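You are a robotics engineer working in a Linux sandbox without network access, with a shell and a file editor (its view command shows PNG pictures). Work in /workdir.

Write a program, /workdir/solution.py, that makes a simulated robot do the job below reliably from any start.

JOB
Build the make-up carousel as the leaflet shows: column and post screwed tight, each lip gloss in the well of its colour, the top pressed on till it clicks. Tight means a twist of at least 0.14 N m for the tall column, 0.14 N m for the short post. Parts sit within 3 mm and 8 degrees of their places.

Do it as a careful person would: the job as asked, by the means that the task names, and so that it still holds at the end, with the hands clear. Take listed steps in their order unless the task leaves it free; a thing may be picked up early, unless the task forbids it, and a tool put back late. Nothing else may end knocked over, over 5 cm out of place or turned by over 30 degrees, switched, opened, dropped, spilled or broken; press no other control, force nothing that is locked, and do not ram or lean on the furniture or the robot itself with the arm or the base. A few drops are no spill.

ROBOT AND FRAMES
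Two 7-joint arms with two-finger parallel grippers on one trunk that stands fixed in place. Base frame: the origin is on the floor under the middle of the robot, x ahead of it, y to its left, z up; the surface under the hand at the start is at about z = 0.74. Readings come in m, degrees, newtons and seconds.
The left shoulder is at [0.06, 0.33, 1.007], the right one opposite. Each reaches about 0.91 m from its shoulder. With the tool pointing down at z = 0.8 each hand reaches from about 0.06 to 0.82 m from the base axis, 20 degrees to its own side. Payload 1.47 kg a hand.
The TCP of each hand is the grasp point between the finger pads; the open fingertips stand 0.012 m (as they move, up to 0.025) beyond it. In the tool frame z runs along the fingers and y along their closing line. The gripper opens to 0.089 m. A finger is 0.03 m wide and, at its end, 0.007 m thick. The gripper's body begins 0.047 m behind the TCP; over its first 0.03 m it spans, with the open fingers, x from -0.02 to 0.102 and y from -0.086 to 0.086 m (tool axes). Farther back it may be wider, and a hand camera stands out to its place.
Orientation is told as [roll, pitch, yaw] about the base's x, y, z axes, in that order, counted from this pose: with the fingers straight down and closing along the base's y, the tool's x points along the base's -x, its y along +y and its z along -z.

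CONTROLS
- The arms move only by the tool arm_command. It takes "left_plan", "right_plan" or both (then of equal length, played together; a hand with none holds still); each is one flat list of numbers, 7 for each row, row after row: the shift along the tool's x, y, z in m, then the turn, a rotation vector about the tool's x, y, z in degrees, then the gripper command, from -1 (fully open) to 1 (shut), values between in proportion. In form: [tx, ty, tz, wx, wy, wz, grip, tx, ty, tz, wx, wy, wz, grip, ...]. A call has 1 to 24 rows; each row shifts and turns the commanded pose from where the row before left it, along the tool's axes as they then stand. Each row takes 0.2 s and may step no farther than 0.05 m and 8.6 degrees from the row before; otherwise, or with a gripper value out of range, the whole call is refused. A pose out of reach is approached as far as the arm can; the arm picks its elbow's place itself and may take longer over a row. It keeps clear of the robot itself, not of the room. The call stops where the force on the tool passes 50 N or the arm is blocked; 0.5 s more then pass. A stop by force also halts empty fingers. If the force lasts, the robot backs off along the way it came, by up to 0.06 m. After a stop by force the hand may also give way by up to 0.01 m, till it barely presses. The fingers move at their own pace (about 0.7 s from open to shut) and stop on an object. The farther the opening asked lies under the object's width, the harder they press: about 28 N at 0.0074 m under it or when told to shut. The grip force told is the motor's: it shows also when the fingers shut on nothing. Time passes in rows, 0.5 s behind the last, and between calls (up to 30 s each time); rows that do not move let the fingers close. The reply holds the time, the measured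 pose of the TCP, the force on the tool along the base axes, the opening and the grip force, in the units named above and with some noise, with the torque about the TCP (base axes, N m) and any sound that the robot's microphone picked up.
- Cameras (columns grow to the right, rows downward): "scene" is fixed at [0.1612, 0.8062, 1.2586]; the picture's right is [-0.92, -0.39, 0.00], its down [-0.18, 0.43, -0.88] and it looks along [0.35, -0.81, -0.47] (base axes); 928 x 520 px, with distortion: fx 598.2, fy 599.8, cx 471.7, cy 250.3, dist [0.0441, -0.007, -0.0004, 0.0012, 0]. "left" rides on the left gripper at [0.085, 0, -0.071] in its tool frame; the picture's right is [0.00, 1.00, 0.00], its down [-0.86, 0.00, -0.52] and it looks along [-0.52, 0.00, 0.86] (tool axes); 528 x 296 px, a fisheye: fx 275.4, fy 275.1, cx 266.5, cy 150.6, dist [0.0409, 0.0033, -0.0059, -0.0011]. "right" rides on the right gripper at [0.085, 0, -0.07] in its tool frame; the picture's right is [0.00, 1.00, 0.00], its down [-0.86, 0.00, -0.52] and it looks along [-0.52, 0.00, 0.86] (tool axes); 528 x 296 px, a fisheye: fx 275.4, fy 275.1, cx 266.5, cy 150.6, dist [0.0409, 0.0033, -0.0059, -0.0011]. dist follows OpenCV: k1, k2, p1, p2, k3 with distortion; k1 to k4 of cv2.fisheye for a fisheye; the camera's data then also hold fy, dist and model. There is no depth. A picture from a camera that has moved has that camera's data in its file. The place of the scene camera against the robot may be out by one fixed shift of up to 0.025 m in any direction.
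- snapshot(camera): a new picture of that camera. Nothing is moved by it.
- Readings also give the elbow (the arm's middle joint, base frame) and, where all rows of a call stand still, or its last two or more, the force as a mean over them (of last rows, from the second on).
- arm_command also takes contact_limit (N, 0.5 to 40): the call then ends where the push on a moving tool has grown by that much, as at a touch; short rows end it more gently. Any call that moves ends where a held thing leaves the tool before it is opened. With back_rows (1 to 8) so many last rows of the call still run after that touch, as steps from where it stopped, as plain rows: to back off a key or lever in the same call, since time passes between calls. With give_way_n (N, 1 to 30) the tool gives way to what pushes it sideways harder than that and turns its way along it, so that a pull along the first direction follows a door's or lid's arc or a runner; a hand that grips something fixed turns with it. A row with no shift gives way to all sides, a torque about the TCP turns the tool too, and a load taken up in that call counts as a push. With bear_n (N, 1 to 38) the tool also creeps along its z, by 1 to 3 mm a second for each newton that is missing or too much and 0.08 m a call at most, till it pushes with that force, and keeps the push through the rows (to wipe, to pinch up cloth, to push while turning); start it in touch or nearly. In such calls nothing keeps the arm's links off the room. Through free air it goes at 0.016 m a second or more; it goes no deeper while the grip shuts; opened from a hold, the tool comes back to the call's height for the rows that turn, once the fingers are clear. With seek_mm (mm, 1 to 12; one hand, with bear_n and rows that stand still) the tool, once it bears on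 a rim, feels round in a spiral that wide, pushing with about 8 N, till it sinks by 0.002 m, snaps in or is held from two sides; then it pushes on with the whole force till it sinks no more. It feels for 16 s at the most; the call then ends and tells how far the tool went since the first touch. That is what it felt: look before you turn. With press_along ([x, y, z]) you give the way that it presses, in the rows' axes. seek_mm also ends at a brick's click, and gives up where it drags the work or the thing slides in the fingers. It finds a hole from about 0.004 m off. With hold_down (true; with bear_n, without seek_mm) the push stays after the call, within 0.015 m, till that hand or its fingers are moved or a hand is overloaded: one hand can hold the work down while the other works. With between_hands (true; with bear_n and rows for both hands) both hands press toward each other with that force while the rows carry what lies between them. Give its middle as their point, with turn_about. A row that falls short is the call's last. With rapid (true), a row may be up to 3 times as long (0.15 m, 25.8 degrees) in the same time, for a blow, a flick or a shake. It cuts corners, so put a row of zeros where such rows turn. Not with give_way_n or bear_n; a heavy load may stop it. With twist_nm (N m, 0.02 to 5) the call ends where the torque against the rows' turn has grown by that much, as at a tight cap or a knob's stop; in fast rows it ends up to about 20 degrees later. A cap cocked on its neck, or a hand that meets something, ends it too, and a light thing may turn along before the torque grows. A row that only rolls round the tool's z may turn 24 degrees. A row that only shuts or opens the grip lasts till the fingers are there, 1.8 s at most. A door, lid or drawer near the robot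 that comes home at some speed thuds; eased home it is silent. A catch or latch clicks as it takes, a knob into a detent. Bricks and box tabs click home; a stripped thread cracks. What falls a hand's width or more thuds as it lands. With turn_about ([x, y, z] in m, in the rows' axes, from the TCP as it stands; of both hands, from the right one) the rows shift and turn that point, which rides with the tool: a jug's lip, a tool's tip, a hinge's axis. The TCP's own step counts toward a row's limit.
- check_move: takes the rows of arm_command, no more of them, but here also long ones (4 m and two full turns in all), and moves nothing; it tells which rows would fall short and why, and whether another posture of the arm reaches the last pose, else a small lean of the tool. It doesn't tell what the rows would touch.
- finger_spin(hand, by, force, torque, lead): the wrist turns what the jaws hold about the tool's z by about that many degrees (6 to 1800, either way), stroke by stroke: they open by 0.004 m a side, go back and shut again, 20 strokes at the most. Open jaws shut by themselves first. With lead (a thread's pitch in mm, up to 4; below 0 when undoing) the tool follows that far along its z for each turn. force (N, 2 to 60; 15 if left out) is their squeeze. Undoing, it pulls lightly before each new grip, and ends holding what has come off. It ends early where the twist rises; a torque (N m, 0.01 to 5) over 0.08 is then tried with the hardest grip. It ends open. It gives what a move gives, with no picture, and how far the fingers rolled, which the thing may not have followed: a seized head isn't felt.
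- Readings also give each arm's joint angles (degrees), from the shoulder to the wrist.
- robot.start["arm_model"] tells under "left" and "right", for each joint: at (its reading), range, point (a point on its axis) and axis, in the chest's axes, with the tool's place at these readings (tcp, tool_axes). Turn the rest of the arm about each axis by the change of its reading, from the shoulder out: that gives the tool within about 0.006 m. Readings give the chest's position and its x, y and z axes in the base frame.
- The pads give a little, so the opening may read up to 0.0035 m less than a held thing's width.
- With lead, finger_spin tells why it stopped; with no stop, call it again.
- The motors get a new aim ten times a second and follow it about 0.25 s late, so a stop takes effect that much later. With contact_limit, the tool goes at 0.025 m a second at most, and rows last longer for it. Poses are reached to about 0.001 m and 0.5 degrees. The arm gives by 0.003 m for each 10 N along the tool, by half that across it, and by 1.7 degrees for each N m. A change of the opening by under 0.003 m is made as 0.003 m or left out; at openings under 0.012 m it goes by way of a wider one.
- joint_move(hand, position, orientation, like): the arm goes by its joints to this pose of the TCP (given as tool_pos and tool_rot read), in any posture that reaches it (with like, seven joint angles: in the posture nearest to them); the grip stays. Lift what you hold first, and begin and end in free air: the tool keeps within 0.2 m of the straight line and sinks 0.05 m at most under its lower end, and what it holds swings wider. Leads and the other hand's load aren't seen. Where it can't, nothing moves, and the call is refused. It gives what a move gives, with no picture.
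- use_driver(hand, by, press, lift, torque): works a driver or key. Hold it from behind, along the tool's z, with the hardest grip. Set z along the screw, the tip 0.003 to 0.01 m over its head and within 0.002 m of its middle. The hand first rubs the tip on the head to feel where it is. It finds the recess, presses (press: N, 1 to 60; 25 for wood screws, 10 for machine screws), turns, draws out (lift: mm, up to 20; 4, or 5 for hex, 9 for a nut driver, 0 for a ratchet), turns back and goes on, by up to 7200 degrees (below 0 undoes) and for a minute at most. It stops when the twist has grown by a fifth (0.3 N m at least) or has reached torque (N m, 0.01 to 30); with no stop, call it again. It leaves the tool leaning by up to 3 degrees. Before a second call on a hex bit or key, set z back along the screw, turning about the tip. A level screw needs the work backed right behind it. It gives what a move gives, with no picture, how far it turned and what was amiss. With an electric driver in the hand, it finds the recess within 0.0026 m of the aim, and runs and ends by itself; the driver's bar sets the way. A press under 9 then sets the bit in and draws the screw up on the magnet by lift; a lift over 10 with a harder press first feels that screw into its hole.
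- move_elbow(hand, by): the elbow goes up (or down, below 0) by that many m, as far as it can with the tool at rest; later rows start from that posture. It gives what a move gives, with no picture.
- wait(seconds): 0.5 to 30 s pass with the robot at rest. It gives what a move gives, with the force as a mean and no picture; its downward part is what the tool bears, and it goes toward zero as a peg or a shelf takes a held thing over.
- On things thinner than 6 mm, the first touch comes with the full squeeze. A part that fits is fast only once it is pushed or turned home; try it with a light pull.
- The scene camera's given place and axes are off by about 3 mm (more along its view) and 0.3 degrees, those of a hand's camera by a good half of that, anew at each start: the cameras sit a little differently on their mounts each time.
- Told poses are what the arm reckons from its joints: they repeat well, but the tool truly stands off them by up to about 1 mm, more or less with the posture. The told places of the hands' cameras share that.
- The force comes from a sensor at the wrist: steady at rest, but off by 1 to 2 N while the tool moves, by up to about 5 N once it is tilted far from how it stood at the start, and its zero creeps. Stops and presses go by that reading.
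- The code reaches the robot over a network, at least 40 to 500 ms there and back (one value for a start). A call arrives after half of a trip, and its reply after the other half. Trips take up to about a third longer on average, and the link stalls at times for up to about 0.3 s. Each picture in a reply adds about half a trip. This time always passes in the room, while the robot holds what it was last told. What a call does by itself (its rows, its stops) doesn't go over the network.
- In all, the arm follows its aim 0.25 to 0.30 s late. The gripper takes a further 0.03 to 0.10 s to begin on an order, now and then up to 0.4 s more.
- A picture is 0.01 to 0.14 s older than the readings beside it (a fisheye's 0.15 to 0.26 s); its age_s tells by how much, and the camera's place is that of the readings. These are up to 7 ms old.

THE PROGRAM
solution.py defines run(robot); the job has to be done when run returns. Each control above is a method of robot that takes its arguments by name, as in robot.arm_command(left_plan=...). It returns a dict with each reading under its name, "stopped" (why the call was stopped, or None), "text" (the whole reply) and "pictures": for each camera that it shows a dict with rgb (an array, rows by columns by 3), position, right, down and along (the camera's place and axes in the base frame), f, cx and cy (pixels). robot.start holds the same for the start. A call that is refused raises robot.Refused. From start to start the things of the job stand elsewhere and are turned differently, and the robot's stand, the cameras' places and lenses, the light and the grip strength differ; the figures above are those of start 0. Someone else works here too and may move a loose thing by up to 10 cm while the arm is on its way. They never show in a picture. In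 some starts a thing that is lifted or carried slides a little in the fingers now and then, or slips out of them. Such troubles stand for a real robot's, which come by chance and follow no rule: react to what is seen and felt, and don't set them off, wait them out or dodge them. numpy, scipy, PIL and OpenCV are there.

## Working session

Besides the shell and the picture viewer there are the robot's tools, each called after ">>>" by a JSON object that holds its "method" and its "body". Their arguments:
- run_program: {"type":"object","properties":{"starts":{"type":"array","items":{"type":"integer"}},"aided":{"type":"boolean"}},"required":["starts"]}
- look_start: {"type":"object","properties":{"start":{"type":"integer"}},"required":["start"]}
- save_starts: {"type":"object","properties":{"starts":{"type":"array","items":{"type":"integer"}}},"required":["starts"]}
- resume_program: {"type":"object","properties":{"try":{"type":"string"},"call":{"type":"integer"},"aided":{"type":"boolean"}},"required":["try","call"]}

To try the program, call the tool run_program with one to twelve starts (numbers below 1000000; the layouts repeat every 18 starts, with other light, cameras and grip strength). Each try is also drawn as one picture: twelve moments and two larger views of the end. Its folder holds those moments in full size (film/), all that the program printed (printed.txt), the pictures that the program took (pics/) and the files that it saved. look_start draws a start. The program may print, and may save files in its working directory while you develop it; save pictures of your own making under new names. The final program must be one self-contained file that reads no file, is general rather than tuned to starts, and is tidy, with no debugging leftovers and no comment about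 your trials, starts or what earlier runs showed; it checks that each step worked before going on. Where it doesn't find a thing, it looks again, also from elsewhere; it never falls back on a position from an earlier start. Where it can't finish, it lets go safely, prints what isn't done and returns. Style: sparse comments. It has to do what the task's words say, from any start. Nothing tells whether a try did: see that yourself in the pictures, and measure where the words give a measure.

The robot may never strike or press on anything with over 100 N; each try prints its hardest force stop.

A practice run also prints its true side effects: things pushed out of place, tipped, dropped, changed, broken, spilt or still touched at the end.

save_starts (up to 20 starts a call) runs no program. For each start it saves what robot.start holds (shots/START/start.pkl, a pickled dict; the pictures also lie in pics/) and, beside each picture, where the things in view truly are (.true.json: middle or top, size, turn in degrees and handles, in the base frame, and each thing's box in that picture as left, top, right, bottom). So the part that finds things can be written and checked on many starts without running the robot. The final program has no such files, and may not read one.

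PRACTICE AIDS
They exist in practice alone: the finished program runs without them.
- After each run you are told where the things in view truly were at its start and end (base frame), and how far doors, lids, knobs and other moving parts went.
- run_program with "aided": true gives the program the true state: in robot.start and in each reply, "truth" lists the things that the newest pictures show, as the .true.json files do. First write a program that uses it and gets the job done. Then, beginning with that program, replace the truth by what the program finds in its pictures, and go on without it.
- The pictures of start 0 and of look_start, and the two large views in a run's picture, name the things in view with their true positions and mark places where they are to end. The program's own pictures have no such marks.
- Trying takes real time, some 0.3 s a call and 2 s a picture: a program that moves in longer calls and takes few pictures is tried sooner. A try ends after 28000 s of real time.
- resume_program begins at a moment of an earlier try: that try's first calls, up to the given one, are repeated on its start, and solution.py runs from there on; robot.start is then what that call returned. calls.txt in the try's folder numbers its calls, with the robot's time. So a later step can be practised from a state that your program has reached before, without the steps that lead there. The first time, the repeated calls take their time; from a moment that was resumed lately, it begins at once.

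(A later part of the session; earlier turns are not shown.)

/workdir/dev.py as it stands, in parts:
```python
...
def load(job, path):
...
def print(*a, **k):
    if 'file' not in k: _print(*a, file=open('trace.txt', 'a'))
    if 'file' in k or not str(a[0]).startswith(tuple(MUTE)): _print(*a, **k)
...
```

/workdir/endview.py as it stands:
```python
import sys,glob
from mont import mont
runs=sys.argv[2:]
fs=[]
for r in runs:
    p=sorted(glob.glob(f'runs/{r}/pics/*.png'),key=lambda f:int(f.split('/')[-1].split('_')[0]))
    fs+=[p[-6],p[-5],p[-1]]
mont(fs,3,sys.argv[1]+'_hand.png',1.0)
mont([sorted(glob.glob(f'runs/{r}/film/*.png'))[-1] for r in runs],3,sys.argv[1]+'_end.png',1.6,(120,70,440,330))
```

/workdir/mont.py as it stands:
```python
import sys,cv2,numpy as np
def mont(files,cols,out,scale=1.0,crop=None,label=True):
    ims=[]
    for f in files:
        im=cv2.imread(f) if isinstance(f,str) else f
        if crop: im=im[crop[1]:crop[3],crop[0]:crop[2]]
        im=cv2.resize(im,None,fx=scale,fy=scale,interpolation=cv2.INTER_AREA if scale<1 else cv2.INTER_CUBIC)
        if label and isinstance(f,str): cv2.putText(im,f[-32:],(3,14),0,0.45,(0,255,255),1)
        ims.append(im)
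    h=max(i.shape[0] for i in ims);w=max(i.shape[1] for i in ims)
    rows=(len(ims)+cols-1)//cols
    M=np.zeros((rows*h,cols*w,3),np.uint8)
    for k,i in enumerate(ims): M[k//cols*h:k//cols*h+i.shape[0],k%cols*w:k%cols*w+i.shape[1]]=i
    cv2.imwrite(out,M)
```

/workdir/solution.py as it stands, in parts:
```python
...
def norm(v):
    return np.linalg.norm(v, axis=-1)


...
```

View /workdir/v/c309.png

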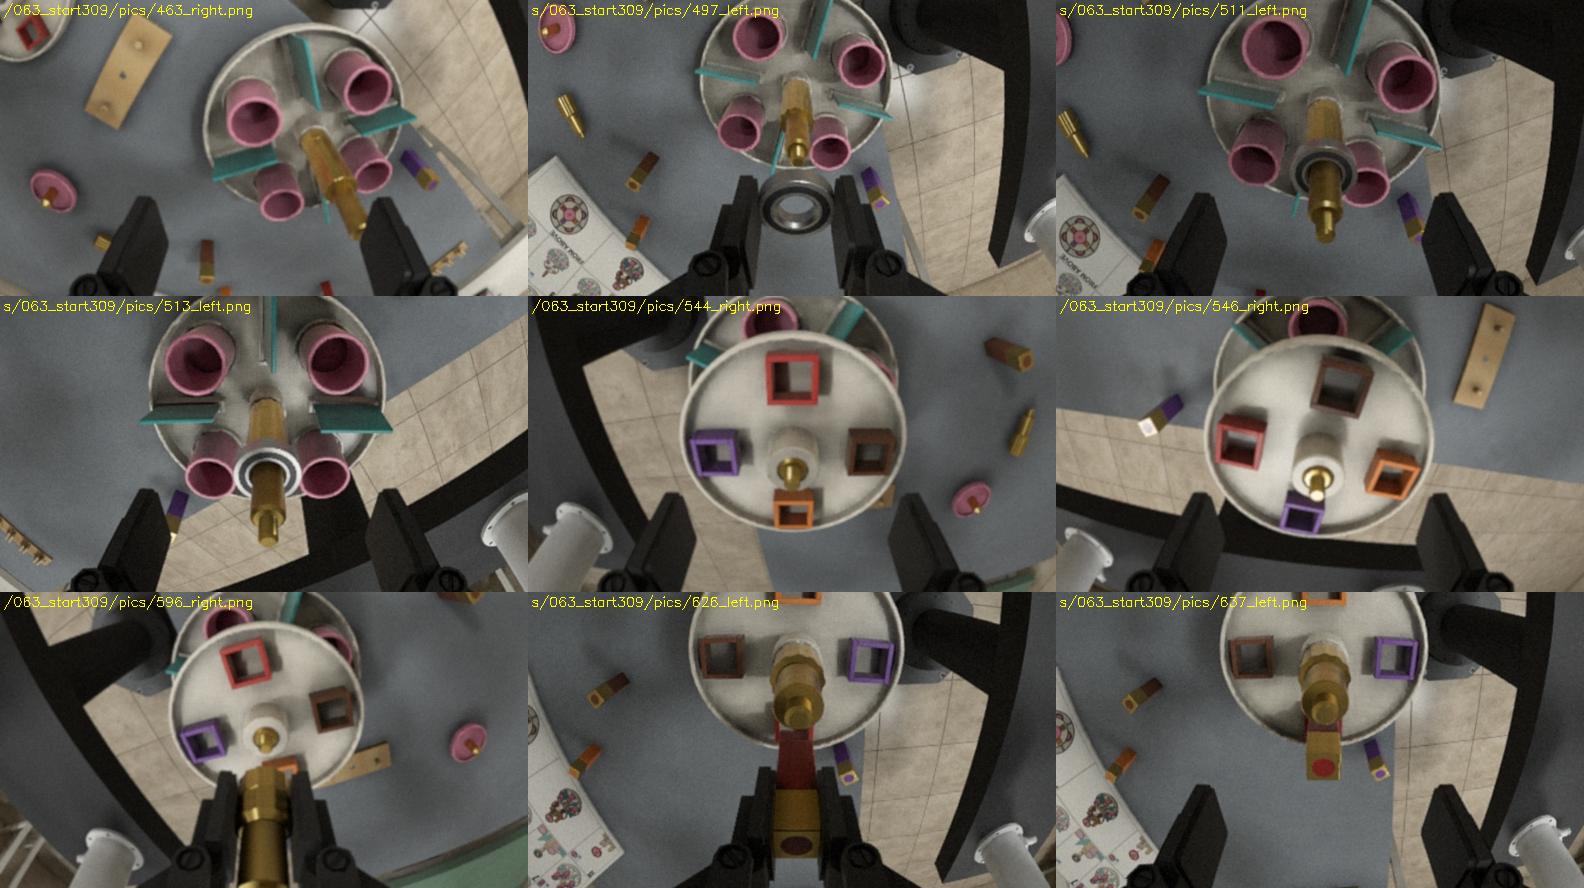

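>>> {"method": "run_program", "body": {"starts": [312,313,314,315,316,317]}}

```text
start 312: the program ran to its end; ended at 1822 s after 829 calls; force stops 0; side effects: none; picture: runs/064_start312/film.png
truly, at the start (base frame, m): carousel foot middle [0.552, -0.011, 0.773], turned -90.0 degrees; bearing ring middle [0.651, -0.154, 0.744], turned -24.0 degrees; bearing ring middle [0.387, 0.031, 0.744], turned 54.0 degrees; divider middle [0.428, 0.38, 0.768], turned -90.0 degrees; brush pot middle [0.653, 0.484, 0.763], turned -12.0 degrees; divider middle [0.461, 0.38, 0.768], turned -90.0 degrees; brush pot middle [0.741, 0.371, 0.763], turned -126.0 degrees; divider middle [0.5, 0.38, 0.768], turned -90.0 degrees; brush pot middle [0.733, 0.006, 0.763], turned 162.0 degrees; divider middle [0.536, 0.38, 0.768], turned -90.0 degrees; brush pot middle [0.69, 0.184, 0.763], turned -42.0 degrees; lip gloss middle [0.555, -0.389, 0.771], turned 20.0 degrees; lip gloss middle [0.444, -0.021, 0.771], turned 97.0 degrees; lip gloss middle [0.441, -0.384, 0.771], turned -107.0 degrees; lip gloss middle [0.419, -0.066, 0.771], turned 93.0 degrees; large deck middle [0.49, 0.222, 0.754], turned 93.0 degrees
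truly, at the end (base frame, m): carousel foot middle [0.58, -0.001, 0.773], turned -127.0 degrees; bearing ring middle [0.58, -0.001, 0.865], turned 7.0 degrees; divider middle [0.531, -0.041, 0.791], turned -142.0 degrees; brush pot middle [0.588, 0.06, 0.792], turned -3.0 degrees; divider middle [0.621, -0.051, 0.791], turned -52.0 degrees; brush pot middle [0.572, -0.063, 0.792], turned 20.0 degrees; divider middle [0.632, 0.037, 0.791], turned -142.0 degrees; brush pot middle [0.642, -0.009, 0.792], turned 155.0 degrees; divider middle [0.543, 0.05, 0.791], turned -52.0 degrees; brush pot middle [0.519, 0.007, 0.792], turned -154.0 degrees; lip gloss middle [0.563, 0.04, 0.904], turned 112.0 degrees; lip gloss middle [0.539, -0.017, 0.904], turned -67.0 degrees; lip gloss middle [0.597, -0.042, 0.904], turned -158.0 degrees; lip gloss middle [0.621, 0.016, 0.904], turned 22.0 degrees; large deck middle [0.58, -0.001, 0.779], turned 38.0 degrees; small deck middle [0.58, -0.001, 0.883], turned 112.0 degrees
Trying again: the ring slipped out of the fingers.
Trying again: the divider slipped out of the fingers.
Trying again: the divider slipped out of the fingers.
Trying again: the ring slipped out of the fingers.
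Trying again: the ring had no room round it for the fingers.
The carousel is built.

start 313: the program ran to its end; ended at 1465 s after 687 calls; force stops 0; side effects: none; picture: runs/064_start313/film.png
truly, at the start (base frame, m): carousel foot middle [0.61, -0.1, 0.773], turned -90.0 degrees; bearing ring middle [0.681, 0.156, 0.744], turned -128.0 degrees; bearing ring middle [0.736, -0.128, 0.744], turned 102.0 degrees; divider middle [0.478, 0.28, 0.768], turned -90.0 degrees; brush pot middle [0.714, 0.062, 0.763], turned 109.0 degrees; divider middle [0.511, 0.28, 0.768], turned -90.0 degrees; brush pot middle [0.8, 0.161, 0.763], turned 156.0 degrees; divider middle [0.55, 0.28, 0.768], turned -90.0 degrees; brush pot middle [0.743, -0.013, 0.763], turned -59.0 degrees; divider middle [0.586, 0.28, 0.768], turned -90.0 degrees; brush pot middle [0.482, 0.351, 0.763], turned -124.0 degrees; lip gloss middle [0.767, -0.33, 0.771], turned 98.0 degrees; lip gloss middle [0.735, -0.521, 0.771], turned -173.0 degrees; lip gloss middle [0.7, -0.54, 0.771], turned 97.0 degrees; lip gloss middle [0.667, -0.214, 0.771], turned -93.0 degrees; large deck middle [0.496, 0.112, 0.754], turned -154.0 degrees
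truly, at the end (base frame, m): carousel foot middle [0.489, -0.088, 0.773], turned -69.0 degrees; bearing ring middle [0.489, -0.089, 0.865], turned -162.0 degrees; divider middle [0.437, -0.052, 0.791], turned -36.0 degrees; brush pot middle [0.551, -0.078, 0.792], turned 14.0 degrees; divider middle [0.542, -0.124, 0.791], turned -36.0 degrees; brush pot middle [0.479, -0.027, 0.792], turned 46.0 degrees; divider middle [0.528, -0.038, 0.791], turned 54.0 degrees; brush pot middle [0.498, -0.149, 0.792], turned -37.0 degrees; divider middle [0.45, -0.138, 0.791], turned -126.0 degrees; brush pot middle [0.428, -0.097, 0.792], turned 154.0 degrees; lip gloss middle [0.484, -0.132, 0.904], turned 173.0 degrees; lip gloss middle [0.534, -0.094, 0.904], turned -97.0 degrees; lip gloss middle [0.495, -0.044, 0.904], turned -7.0 degrees; lip gloss middle [0.446, -0.083, 0.904], turned -97.0 degrees; large deck middle [0.489, -0.088, 0.779], turned -126.0 degrees; small deck middle [0.49, -0.088, 0.883], turned -97.0 degrees
Trying again: the ring isn't where it should be.
The carousel is built.

start 314: the program ran to its end; ended at 1739 s after 704 calls; force stops 0; side effects: none; picture: runs/064_start314/film.png
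truly, at the start (base frame, m): carousel foot middle [0.546, -0.105, 0.773], turned -77.0 degrees; bearing ring middle [0.405, -0.081, 0.744], turned 84.0 degrees; bearing ring middle [0.704, -0.138, 0.744], turned -86.0 degrees; divider middle [0.428, 0.28, 0.768], turned -90.0 degrees; brush pot middle [0.701, -0.022, 0.763], turned -126.0 degrees; divider middle [0.461, 0.28, 0.768], turned -90.0 degrees; brush pot middle [0.701, -0.203, 0.763], turned -124.0 degrees; divider middle [0.5, 0.28, 0.768], turned -90.0 degrees; brush pot middle [0.433, 0.403, 0.763], turned 105.0 degrees; divider middle [0.536, 0.28, 0.768], turned -90.0 degrees; brush pot middle [0.374, 0.333, 0.763], turned 24.0 degrees; lip gloss middle [0.573, -0.468, 0.771], turned 111.0 degrees; lip gloss middle [0.719, -0.273, 0.771], turned 164.0 degrees; lip gloss middle [0.559, -0.541, 0.771], turned 160.0 degrees; lip gloss middle [0.393, -0.45, 0.771], turned -65.0 degrees; large deck middle [0.484, 0.11, 0.754], turned -83.0 degrees
truly, at the end (base frame, m): carousel foot middle [0.488, -0.09, 0.773], turned -72.0 degrees; bearing ring middle [0.489, -0.09, 0.865], turned -64.0 degrees; divider middle [0.426, -0.1, 0.791], turned -173.0 degrees; brush pot middle [0.538, -0.128, 0.792], turned -59.0 degrees; divider middle [0.553, -0.084, 0.791], turned 7.0 degrees; brush pot middle [0.439, -0.052, 0.792], turned -86.0 degrees; divider middle [0.482, -0.026, 0.791], turned 97.0 degrees; brush pot middle [0.45, -0.139, 0.792], turned 20.0 degrees; divider middle [0.499, -0.153, 0.791], turned -83.0 degrees; brush pot middle [0.527, -0.041, 0.792], turned 91.0 degrees; lip gloss middle [0.515, -0.055, 0.904], turned -128.0 degrees; lip gloss middle [0.454, -0.063, 0.904], turned -128.0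 degrees; lip gloss middle [0.462, -0.125, 0.904], turned -128.0 degrees; lip gloss middle [0.524, -0.117, 0.904], turned -38.0 degrees; large deck middle [0.489, -0.09, 0.779], turned -83.0 degrees; small deck middle [0.489, -0.09, 0.883], turned 52.0 degrees
The carousel is built.

start 315: the program ran to its end; ended at 1610 s after 713 calls; force stops 0; side effects: none; picture: runs/064_start315/film.png
truly, at the start (base frame, m): carousel foot middle [0.56, -0.15, 0.773], turned -90.0 degrees; bearing ring middle [0.71, -0.227, 0.744], turned -126.0 degrees; bearing ring middle [0.404, -0.36, 0.744], turned -105.0 degrees; divider middle [0.427, 0.23, 0.768], turned -90.0 degrees; brush pot middle [0.415, -0.103, 0.763], turned 103.0 degrees; divider middle [0.461, 0.23, 0.768], turned -90.0 degrees; brush pot middle [0.694, -0.004, 0.763], turned -19.0 degrees; divider middle [0.499, 0.23, 0.768], turned -90.0 degrees; brush pot middle [0.698, 0.169, 0.763], turned 120.0 degrees; divider middle [0.535, 0.23, 0.768], turned -90.0 degrees; brush pot middle [0.641, 0.273, 0.763], turned -136.0 degrees; lip gloss middle [0.391, -0.45, 0.771], turned -105.0 degrees; lip gloss middle [0.727, -0.061, 0.771], turned 88.0 degrees; lip gloss middle [0.674, -0.479, 0.771], turned -67.0 degrees; lip gloss middle [0.529, -0.584, 0.771], turned -100.0 degrees; large deck middle [0.53, 0.049, 0.754], turned -88.0 degrees
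truly, at the end (base frame, m): carousel foot middle [0.446, -0.13, 0.773], turned -60.0 degrees; bearing ring middle [0.446, -0.129, 0.865], turned -95.0 degrees; divider middle [0.507, -0.115, 0.791], turned 15.0 degrees; brush pot middle [0.499, -0.16, 0.792], turned 28.0 degrees; divider middle [0.427, -0.068, 0.791], turned 105.0 degrees; brush pot middle [0.475, -0.076, 0.792], turned -79.0 degrees; divider middle [0.46, -0.192, 0.791], turned -75.0 degrees; brush pot middle [0.391, -0.099, 0.792], turned 16.0 degrees; divider middle [0.385, -0.148, 0.791], turned -165.0 degrees; brush pot middle [0.414, -0.184, 0.792], turned 148.0 degrees; lip gloss middle [0.488, -0.142, 0.904], turned -107.0 degrees; lip gloss middle [0.459, -0.087, 0.904], turned 163.0 degrees; lip gloss middle [0.404, -0.117, 0.904], turned 164.0 degrees; lip gloss middle [0.433, -0.171, 0.904], turned 73.0 degrees; large deck middle [0.445, -0.13, 0.779], turned -75.0 degrees; small deck middle [0.446, -0.129, 0.883], turned -17.0 degrees
Trying again: the small deck isn't where it should be.
The carousel is built.

start 316: the program ran to its end; ended at 1753 s after 710 calls; force stops 0; side effects: none; picture: runs/064_start316/film.png
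truly, at the start (base frame, m): carousel foot middle [0.56, -0.1, 0.773], turned -90.0 degrees; bearing ring middle [0.715, 0.061, 0.744], turned -89.0 degrees; bearing ring middle [0.439, -0.084, 0.744], turned -146.0 degrees; divider middle [0.428, 0.28, 0.768], turned -90.0 degrees; brush pot middle [0.675, -0.041, 0.763], turned 172.0 degrees; divider middle [0.461, 0.28, 0.768], turned -90.0 degrees; brush pot middle [0.786, 0.096, 0.763], turned -23.0 degrees; divider middle [0.5, 0.28, 0.768], turned -90.0 degrees; brush pot middle [0.364, 0.258, 0.763], turned -77.0 degrees; divider middle [0.536, 0.28, 0.768], turned -90.0 degrees; brush pot middle [0.684, 0.378, 0.763], turned -167.0 degrees; lip gloss middle [0.382, -0.274, 0.771], turned -84.0 degrees; lip gloss middle [0.383, -0.377, 0.771], turned -17.0 degrees; lip gloss middle [0.648, -0.35, 0.771], turned 160.0 degrees; lip gloss middle [0.387, -0.214, 0.771], turned 13.0 degrees; large deck middle [0.504, 0.117, 0.754], turned -87.0 degrees
truly, at the end (base frame, m): carousel foot middle [0.496, -0.084, 0.773], turned -60.0 degrees; divider middle [0.452, -0.13, 0.791], turned -135.0 degrees; brush pot middle [0.496, -0.146, 0.792], turned -115.0 degrees; divider middle [0.54, -0.13, 0.791], turned 135.0 degrees; brush pot middle [0.558, -0.083, 0.792], turned -128.0 degrees; divider middle [0.452, -0.037, 0.791], turned -45.0 degrees; brush pot middle [0.495, -0.022, 0.792], turned 0.0 degrees; divider middle [0.543, -0.039, 0.791], turned 45.0 degrees; brush pot middle [0.434, -0.084, 0.792], turned 42.0 degrees; lip gloss middle [0.539, -0.096, 0.904], turned -17.0 degrees; lip gloss middle [0.509, -0.041, 0.904], turned 163.0 degrees; lip gloss middle [0.454, -0.071, 0.904], turned -106.0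 degrees; lip gloss middle [0.484, -0.126, 0.904], turned 72.0 degrees; large deck middle [0.496, -0.083, 0.779], turned -45.0 degrees; small deck middle [0.496, -0.084, 0.883], turned -17.0 degrees; tall column middle [0.496, -0.084, 0.852], turned -55.0 degrees
The carousel is built.

start 317: the program ran to its end; ended at 1824 s after 724 calls; force stops 0; side effects: none; picture: runs/064_start317/film.png
truly, at the start (base frame, m): carousel foot middle [0.608, 0.066, 0.773], turned -91.0 degrees; bearing ring middle [0.753, 0.081, 0.744], turned 134.0 degrees; bearing ring middle [0.463, 0.018, 0.744], turned 139.0 degrees; divider middle [0.478, 0.43, 0.768], turned -90.0 degrees; brush pot middle [0.762, 0.011, 0.763], turned -135.0 degrees; divider middle [0.511, 0.43, 0.768], turned -90.0 degrees; brush pot middle [0.66, -0.056, 0.763], turned -101.0 degrees; divider middle [0.55, 0.43, 0.768], turned -90.0 degrees; brush pot middle [0.747, 0.325, 0.763], turned -36.0 degrees; divider middle [0.586, 0.43, 0.768], turned -90.0 degrees; brush pot middle [0.634, 0.5, 0.763], turned -29.0 degrees; lip gloss middle [0.655, -0.119, 0.771], turned 125.0 degrees; lip gloss middle [0.597, -0.4, 0.771], turned 23.0 degrees; lip gloss middle [0.657, -0.19, 0.771], turned -175.0 degrees; lip gloss middle [0.711, -0.205, 0.771], turned 144.0 degrees; large deck middle [0.557, 0.263, 0.754], turned -90.0 degrees
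truly, at the end (base frame, m): divider middle [0.557, 0.008, 0.791], turned -54.0 degrees; brush pot middle [0.509, -0.003, 0.792], turned 6.0 degrees; divider middle [0.571, 0.095, 0.791], turned -144.0 degrees; brush pot middle [0.58, 0.049, 0.792], turned -41.0 degrees; lip gloss middle [0.508, 0.102, 0.904], turned 104.0 degrees; lip gloss middle [0.529, 0.016, 0.904], turned -77.0 degrees; large deck middle [0.518, 0.059, 0.779], turned -144.0 degrees; small deck middle [0.518, 0.059, 0.883], turned 103.0 degrees; tall column middle [0.518, 0.059, 0.852], turned -48.0 degrees
Trying again: the ring isn't where it should be.
Trying again: the small deck has slid in the fingers.
Trying again: the post isn't where it should be.
The carousel is built.
```

```bash
cd /workdir
python3 endview.py v/e064 064_start3{12,13,14,15,16,17}
python3 - <<'EOF'
import glob,json,numpy as np
from mont import mont
p=sorted(glob.glob('runs/064_start317/pics/*.png'),key=lambda f:int(f.split('/')[-1].split('_')[0]))[3:]
sel=[]
for f in p:
    d=json.load(open(f[:-4]+'.json')); c=np.array(d['position']); a=np.array(d['along'])
    v=np.array([.518,.059,.79])-c
    if 400<int(f.split('/')[-1].split('_')[0]) and np.linalg.norm(v[:2])<.16 and v@a/np.linalg.norm(v)>.9: sel.append(f)
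print([s.split('/')[-1] for s in sel])
mont(sel[:9],3,'v/c317.png',1.0)
EOF
cmp solution.py final_062.py && cmp solution.py runs/064_start317/solution.py && cmp solution.py runs/062_start300/solution.py && echo same
grep -n -E "trace|halt\(|save\(|truth|[^_a-z]open\(|pickle|imwrite|imread" solution.py; grep -n "#" solution.py | cut -c1-150
cat runs/06[234]_start*/printed.txt | sort | uniq -c
```

```text
['417_left.png', '451_right.png', '486_left.png', '501_left.png', '503_left.png', '553_left.png', '555_left.png', '623_right.png', '648_right.png', '660_right.png', '662_right.png', '675_right.png', '686_right.png', '689_right.png', '702_right.png', '713_right.png', '715_right.png', '730_right.png', '740_right.png', '742_right.png', '756_right.png']
same
19:# ---------------------------------------------------------------- geometry
81:# ---------------------------------------------------------------- the parts
83:# Each channel is a mix of red, green and blue that is high on a face of that colour.
86:# Ranges of hue, saturation and value.
199:# Seen end on, only its top edge tells where a divider stands along its length.
203:# ---------------------------------------------------------------- the hand
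234:# ---------------------------------------------------------------- pictures
426:# ---------------------------------------------------------------- finding things on the table
434:# The least score at which a part counts as seen.
770:# ---------------------------------------------------------------- the arms
928:# ---------------------------------------------------------------- looking and moving about
1159:# ---------------------------------------------------------------- picking up and setting down
1161:# In mm: the width between the jaws, and how far from the base the fingertips take a standing and a lying part.
1165:# How far the TCP stands to the camera's side of a part, which keeps the wrist off the column.
1421:        # A fallen divider is too thin to be stood up; it goes to its slot held by its edges.
1433:# ---------------------------------------------------------------- the job
1435:# The leaflet's steps: a part, what it goes on, and in mm the height of its seat there and how far
1436:# over the seat it first meets something and its close fit begins.
1442:# How far each kind has to be from the carousel's axis, and the trouble of moving it away.
     18 The carousel is built.
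      3 Trying again: the divider slipped out of the fingers.
      1 Trying again: the post has slid in the fingers.
      1 Trying again: the post isn't where it should be.
      2 Trying again: the pot isn't where it should be.
      1 Trying again: the ring had no room round it for the fingers.
      3 Trying again: the ring isn't where it should be.
      3 Trying again: the ring slipped out of the fingers.
      1 Trying again: the small deck didn't go home.
      1 Trying again: the small deck has slid in the fingers.
      1 Trying again: the small deck isn't where it should be.
      1 Trying again: the top has slid in the fingers.
      1 Trying again: the top slipped out of the fingers.
```

View /workdir/v/e064_end.png

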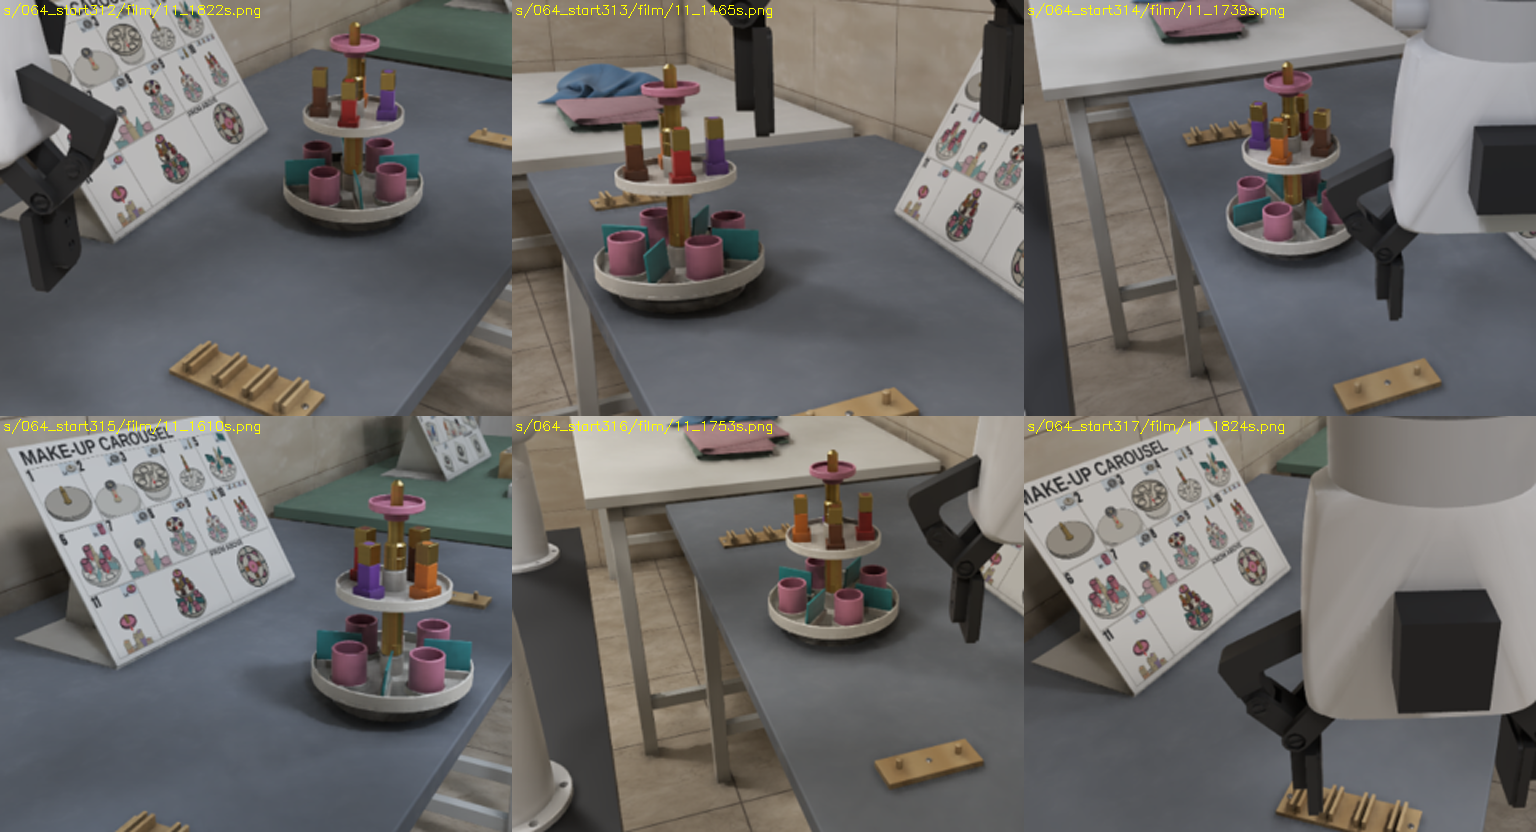

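View /workdir/v/e064_hand.png

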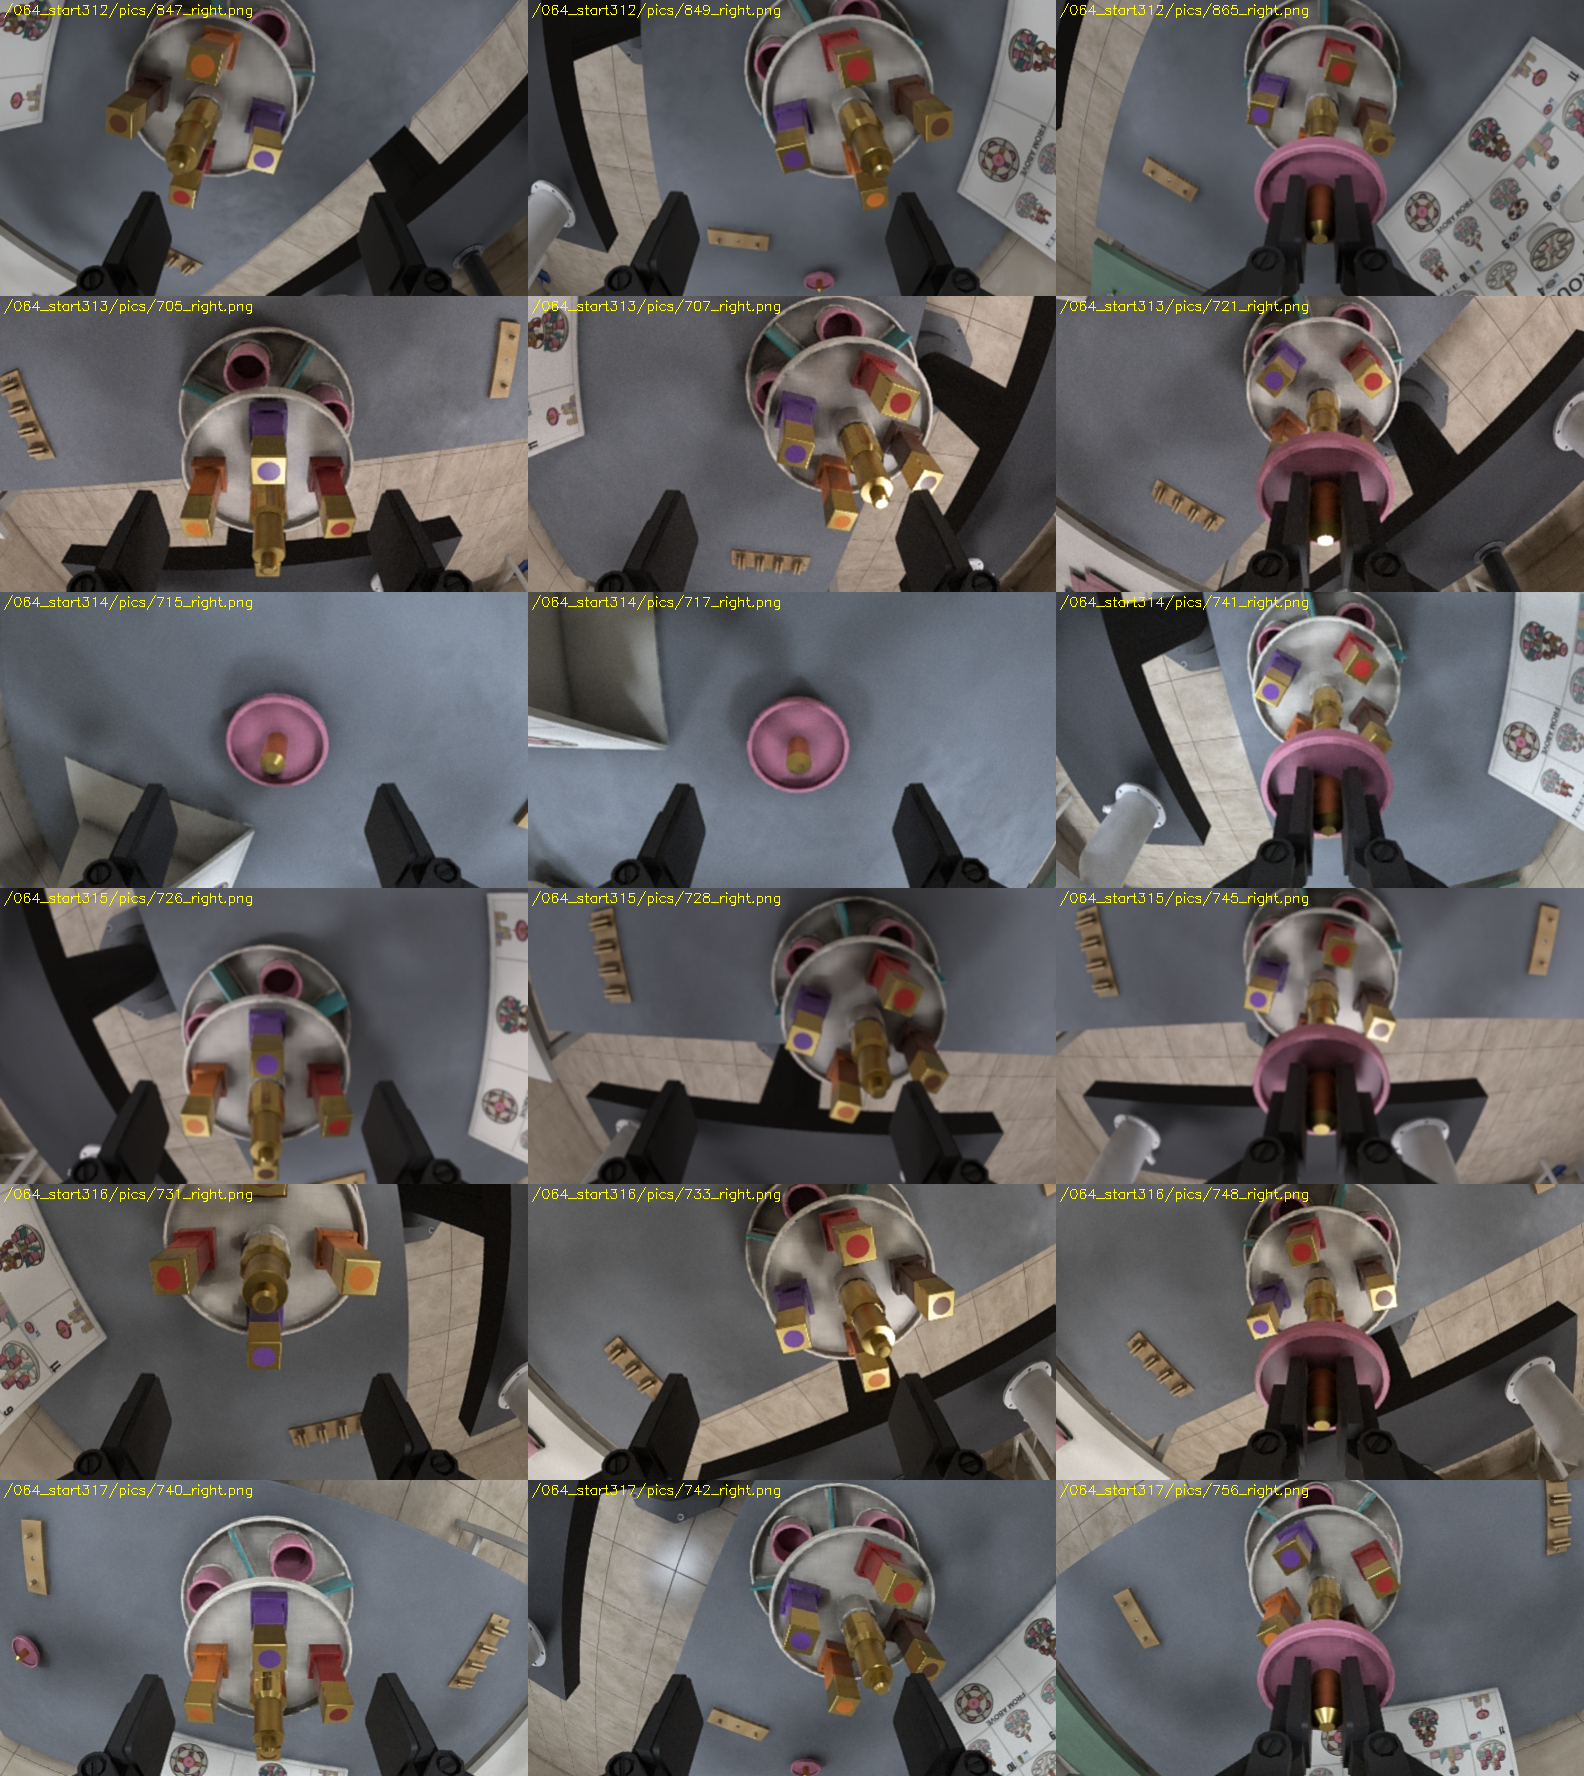

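View /workdir/v/c317.png

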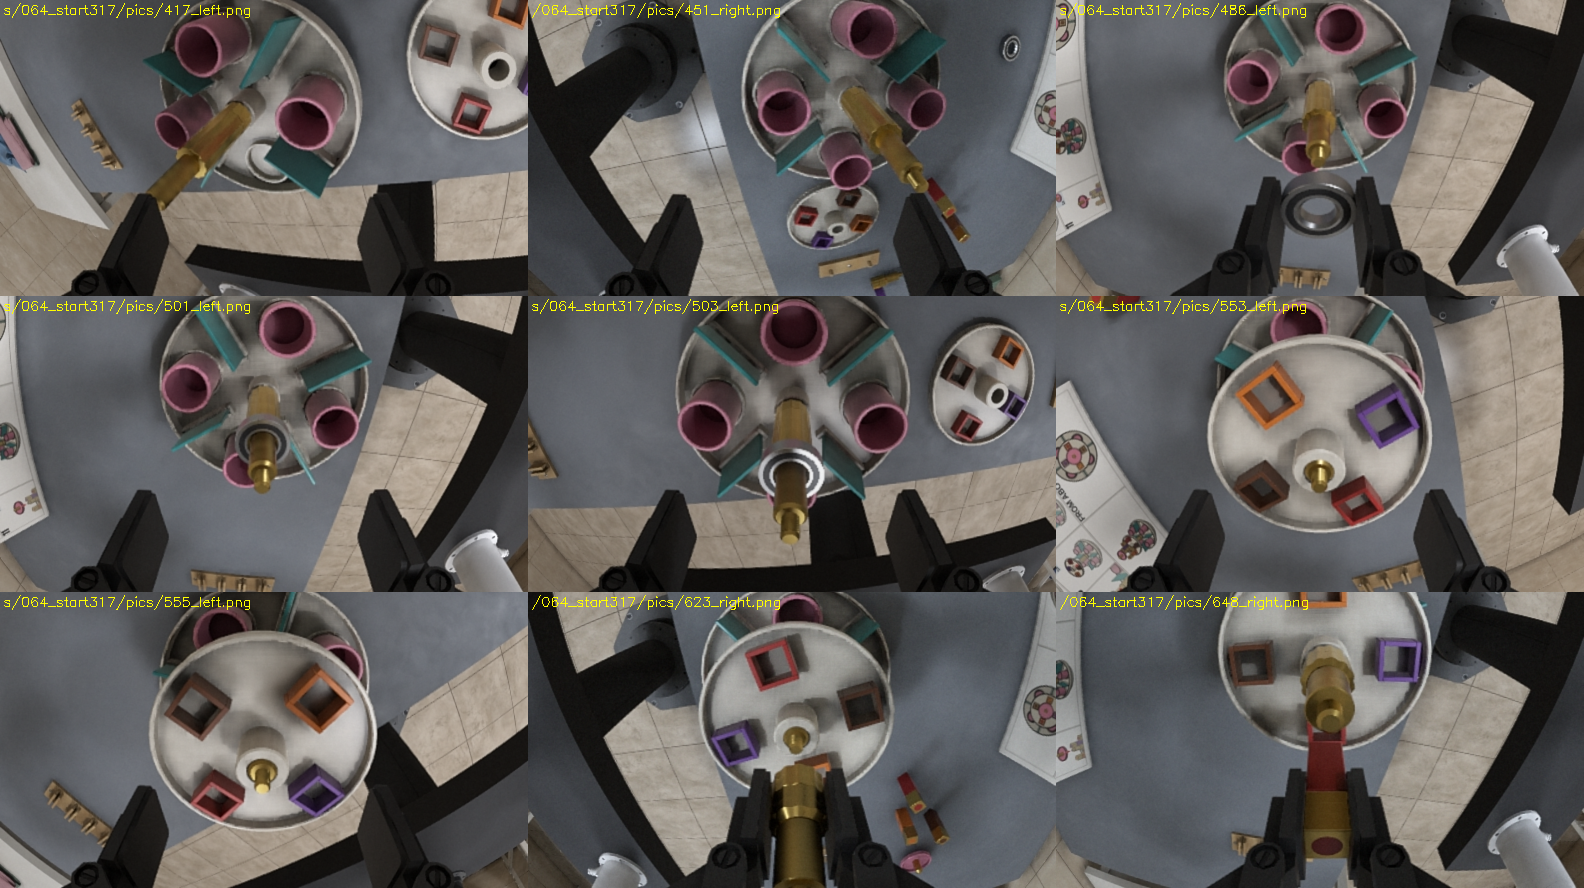

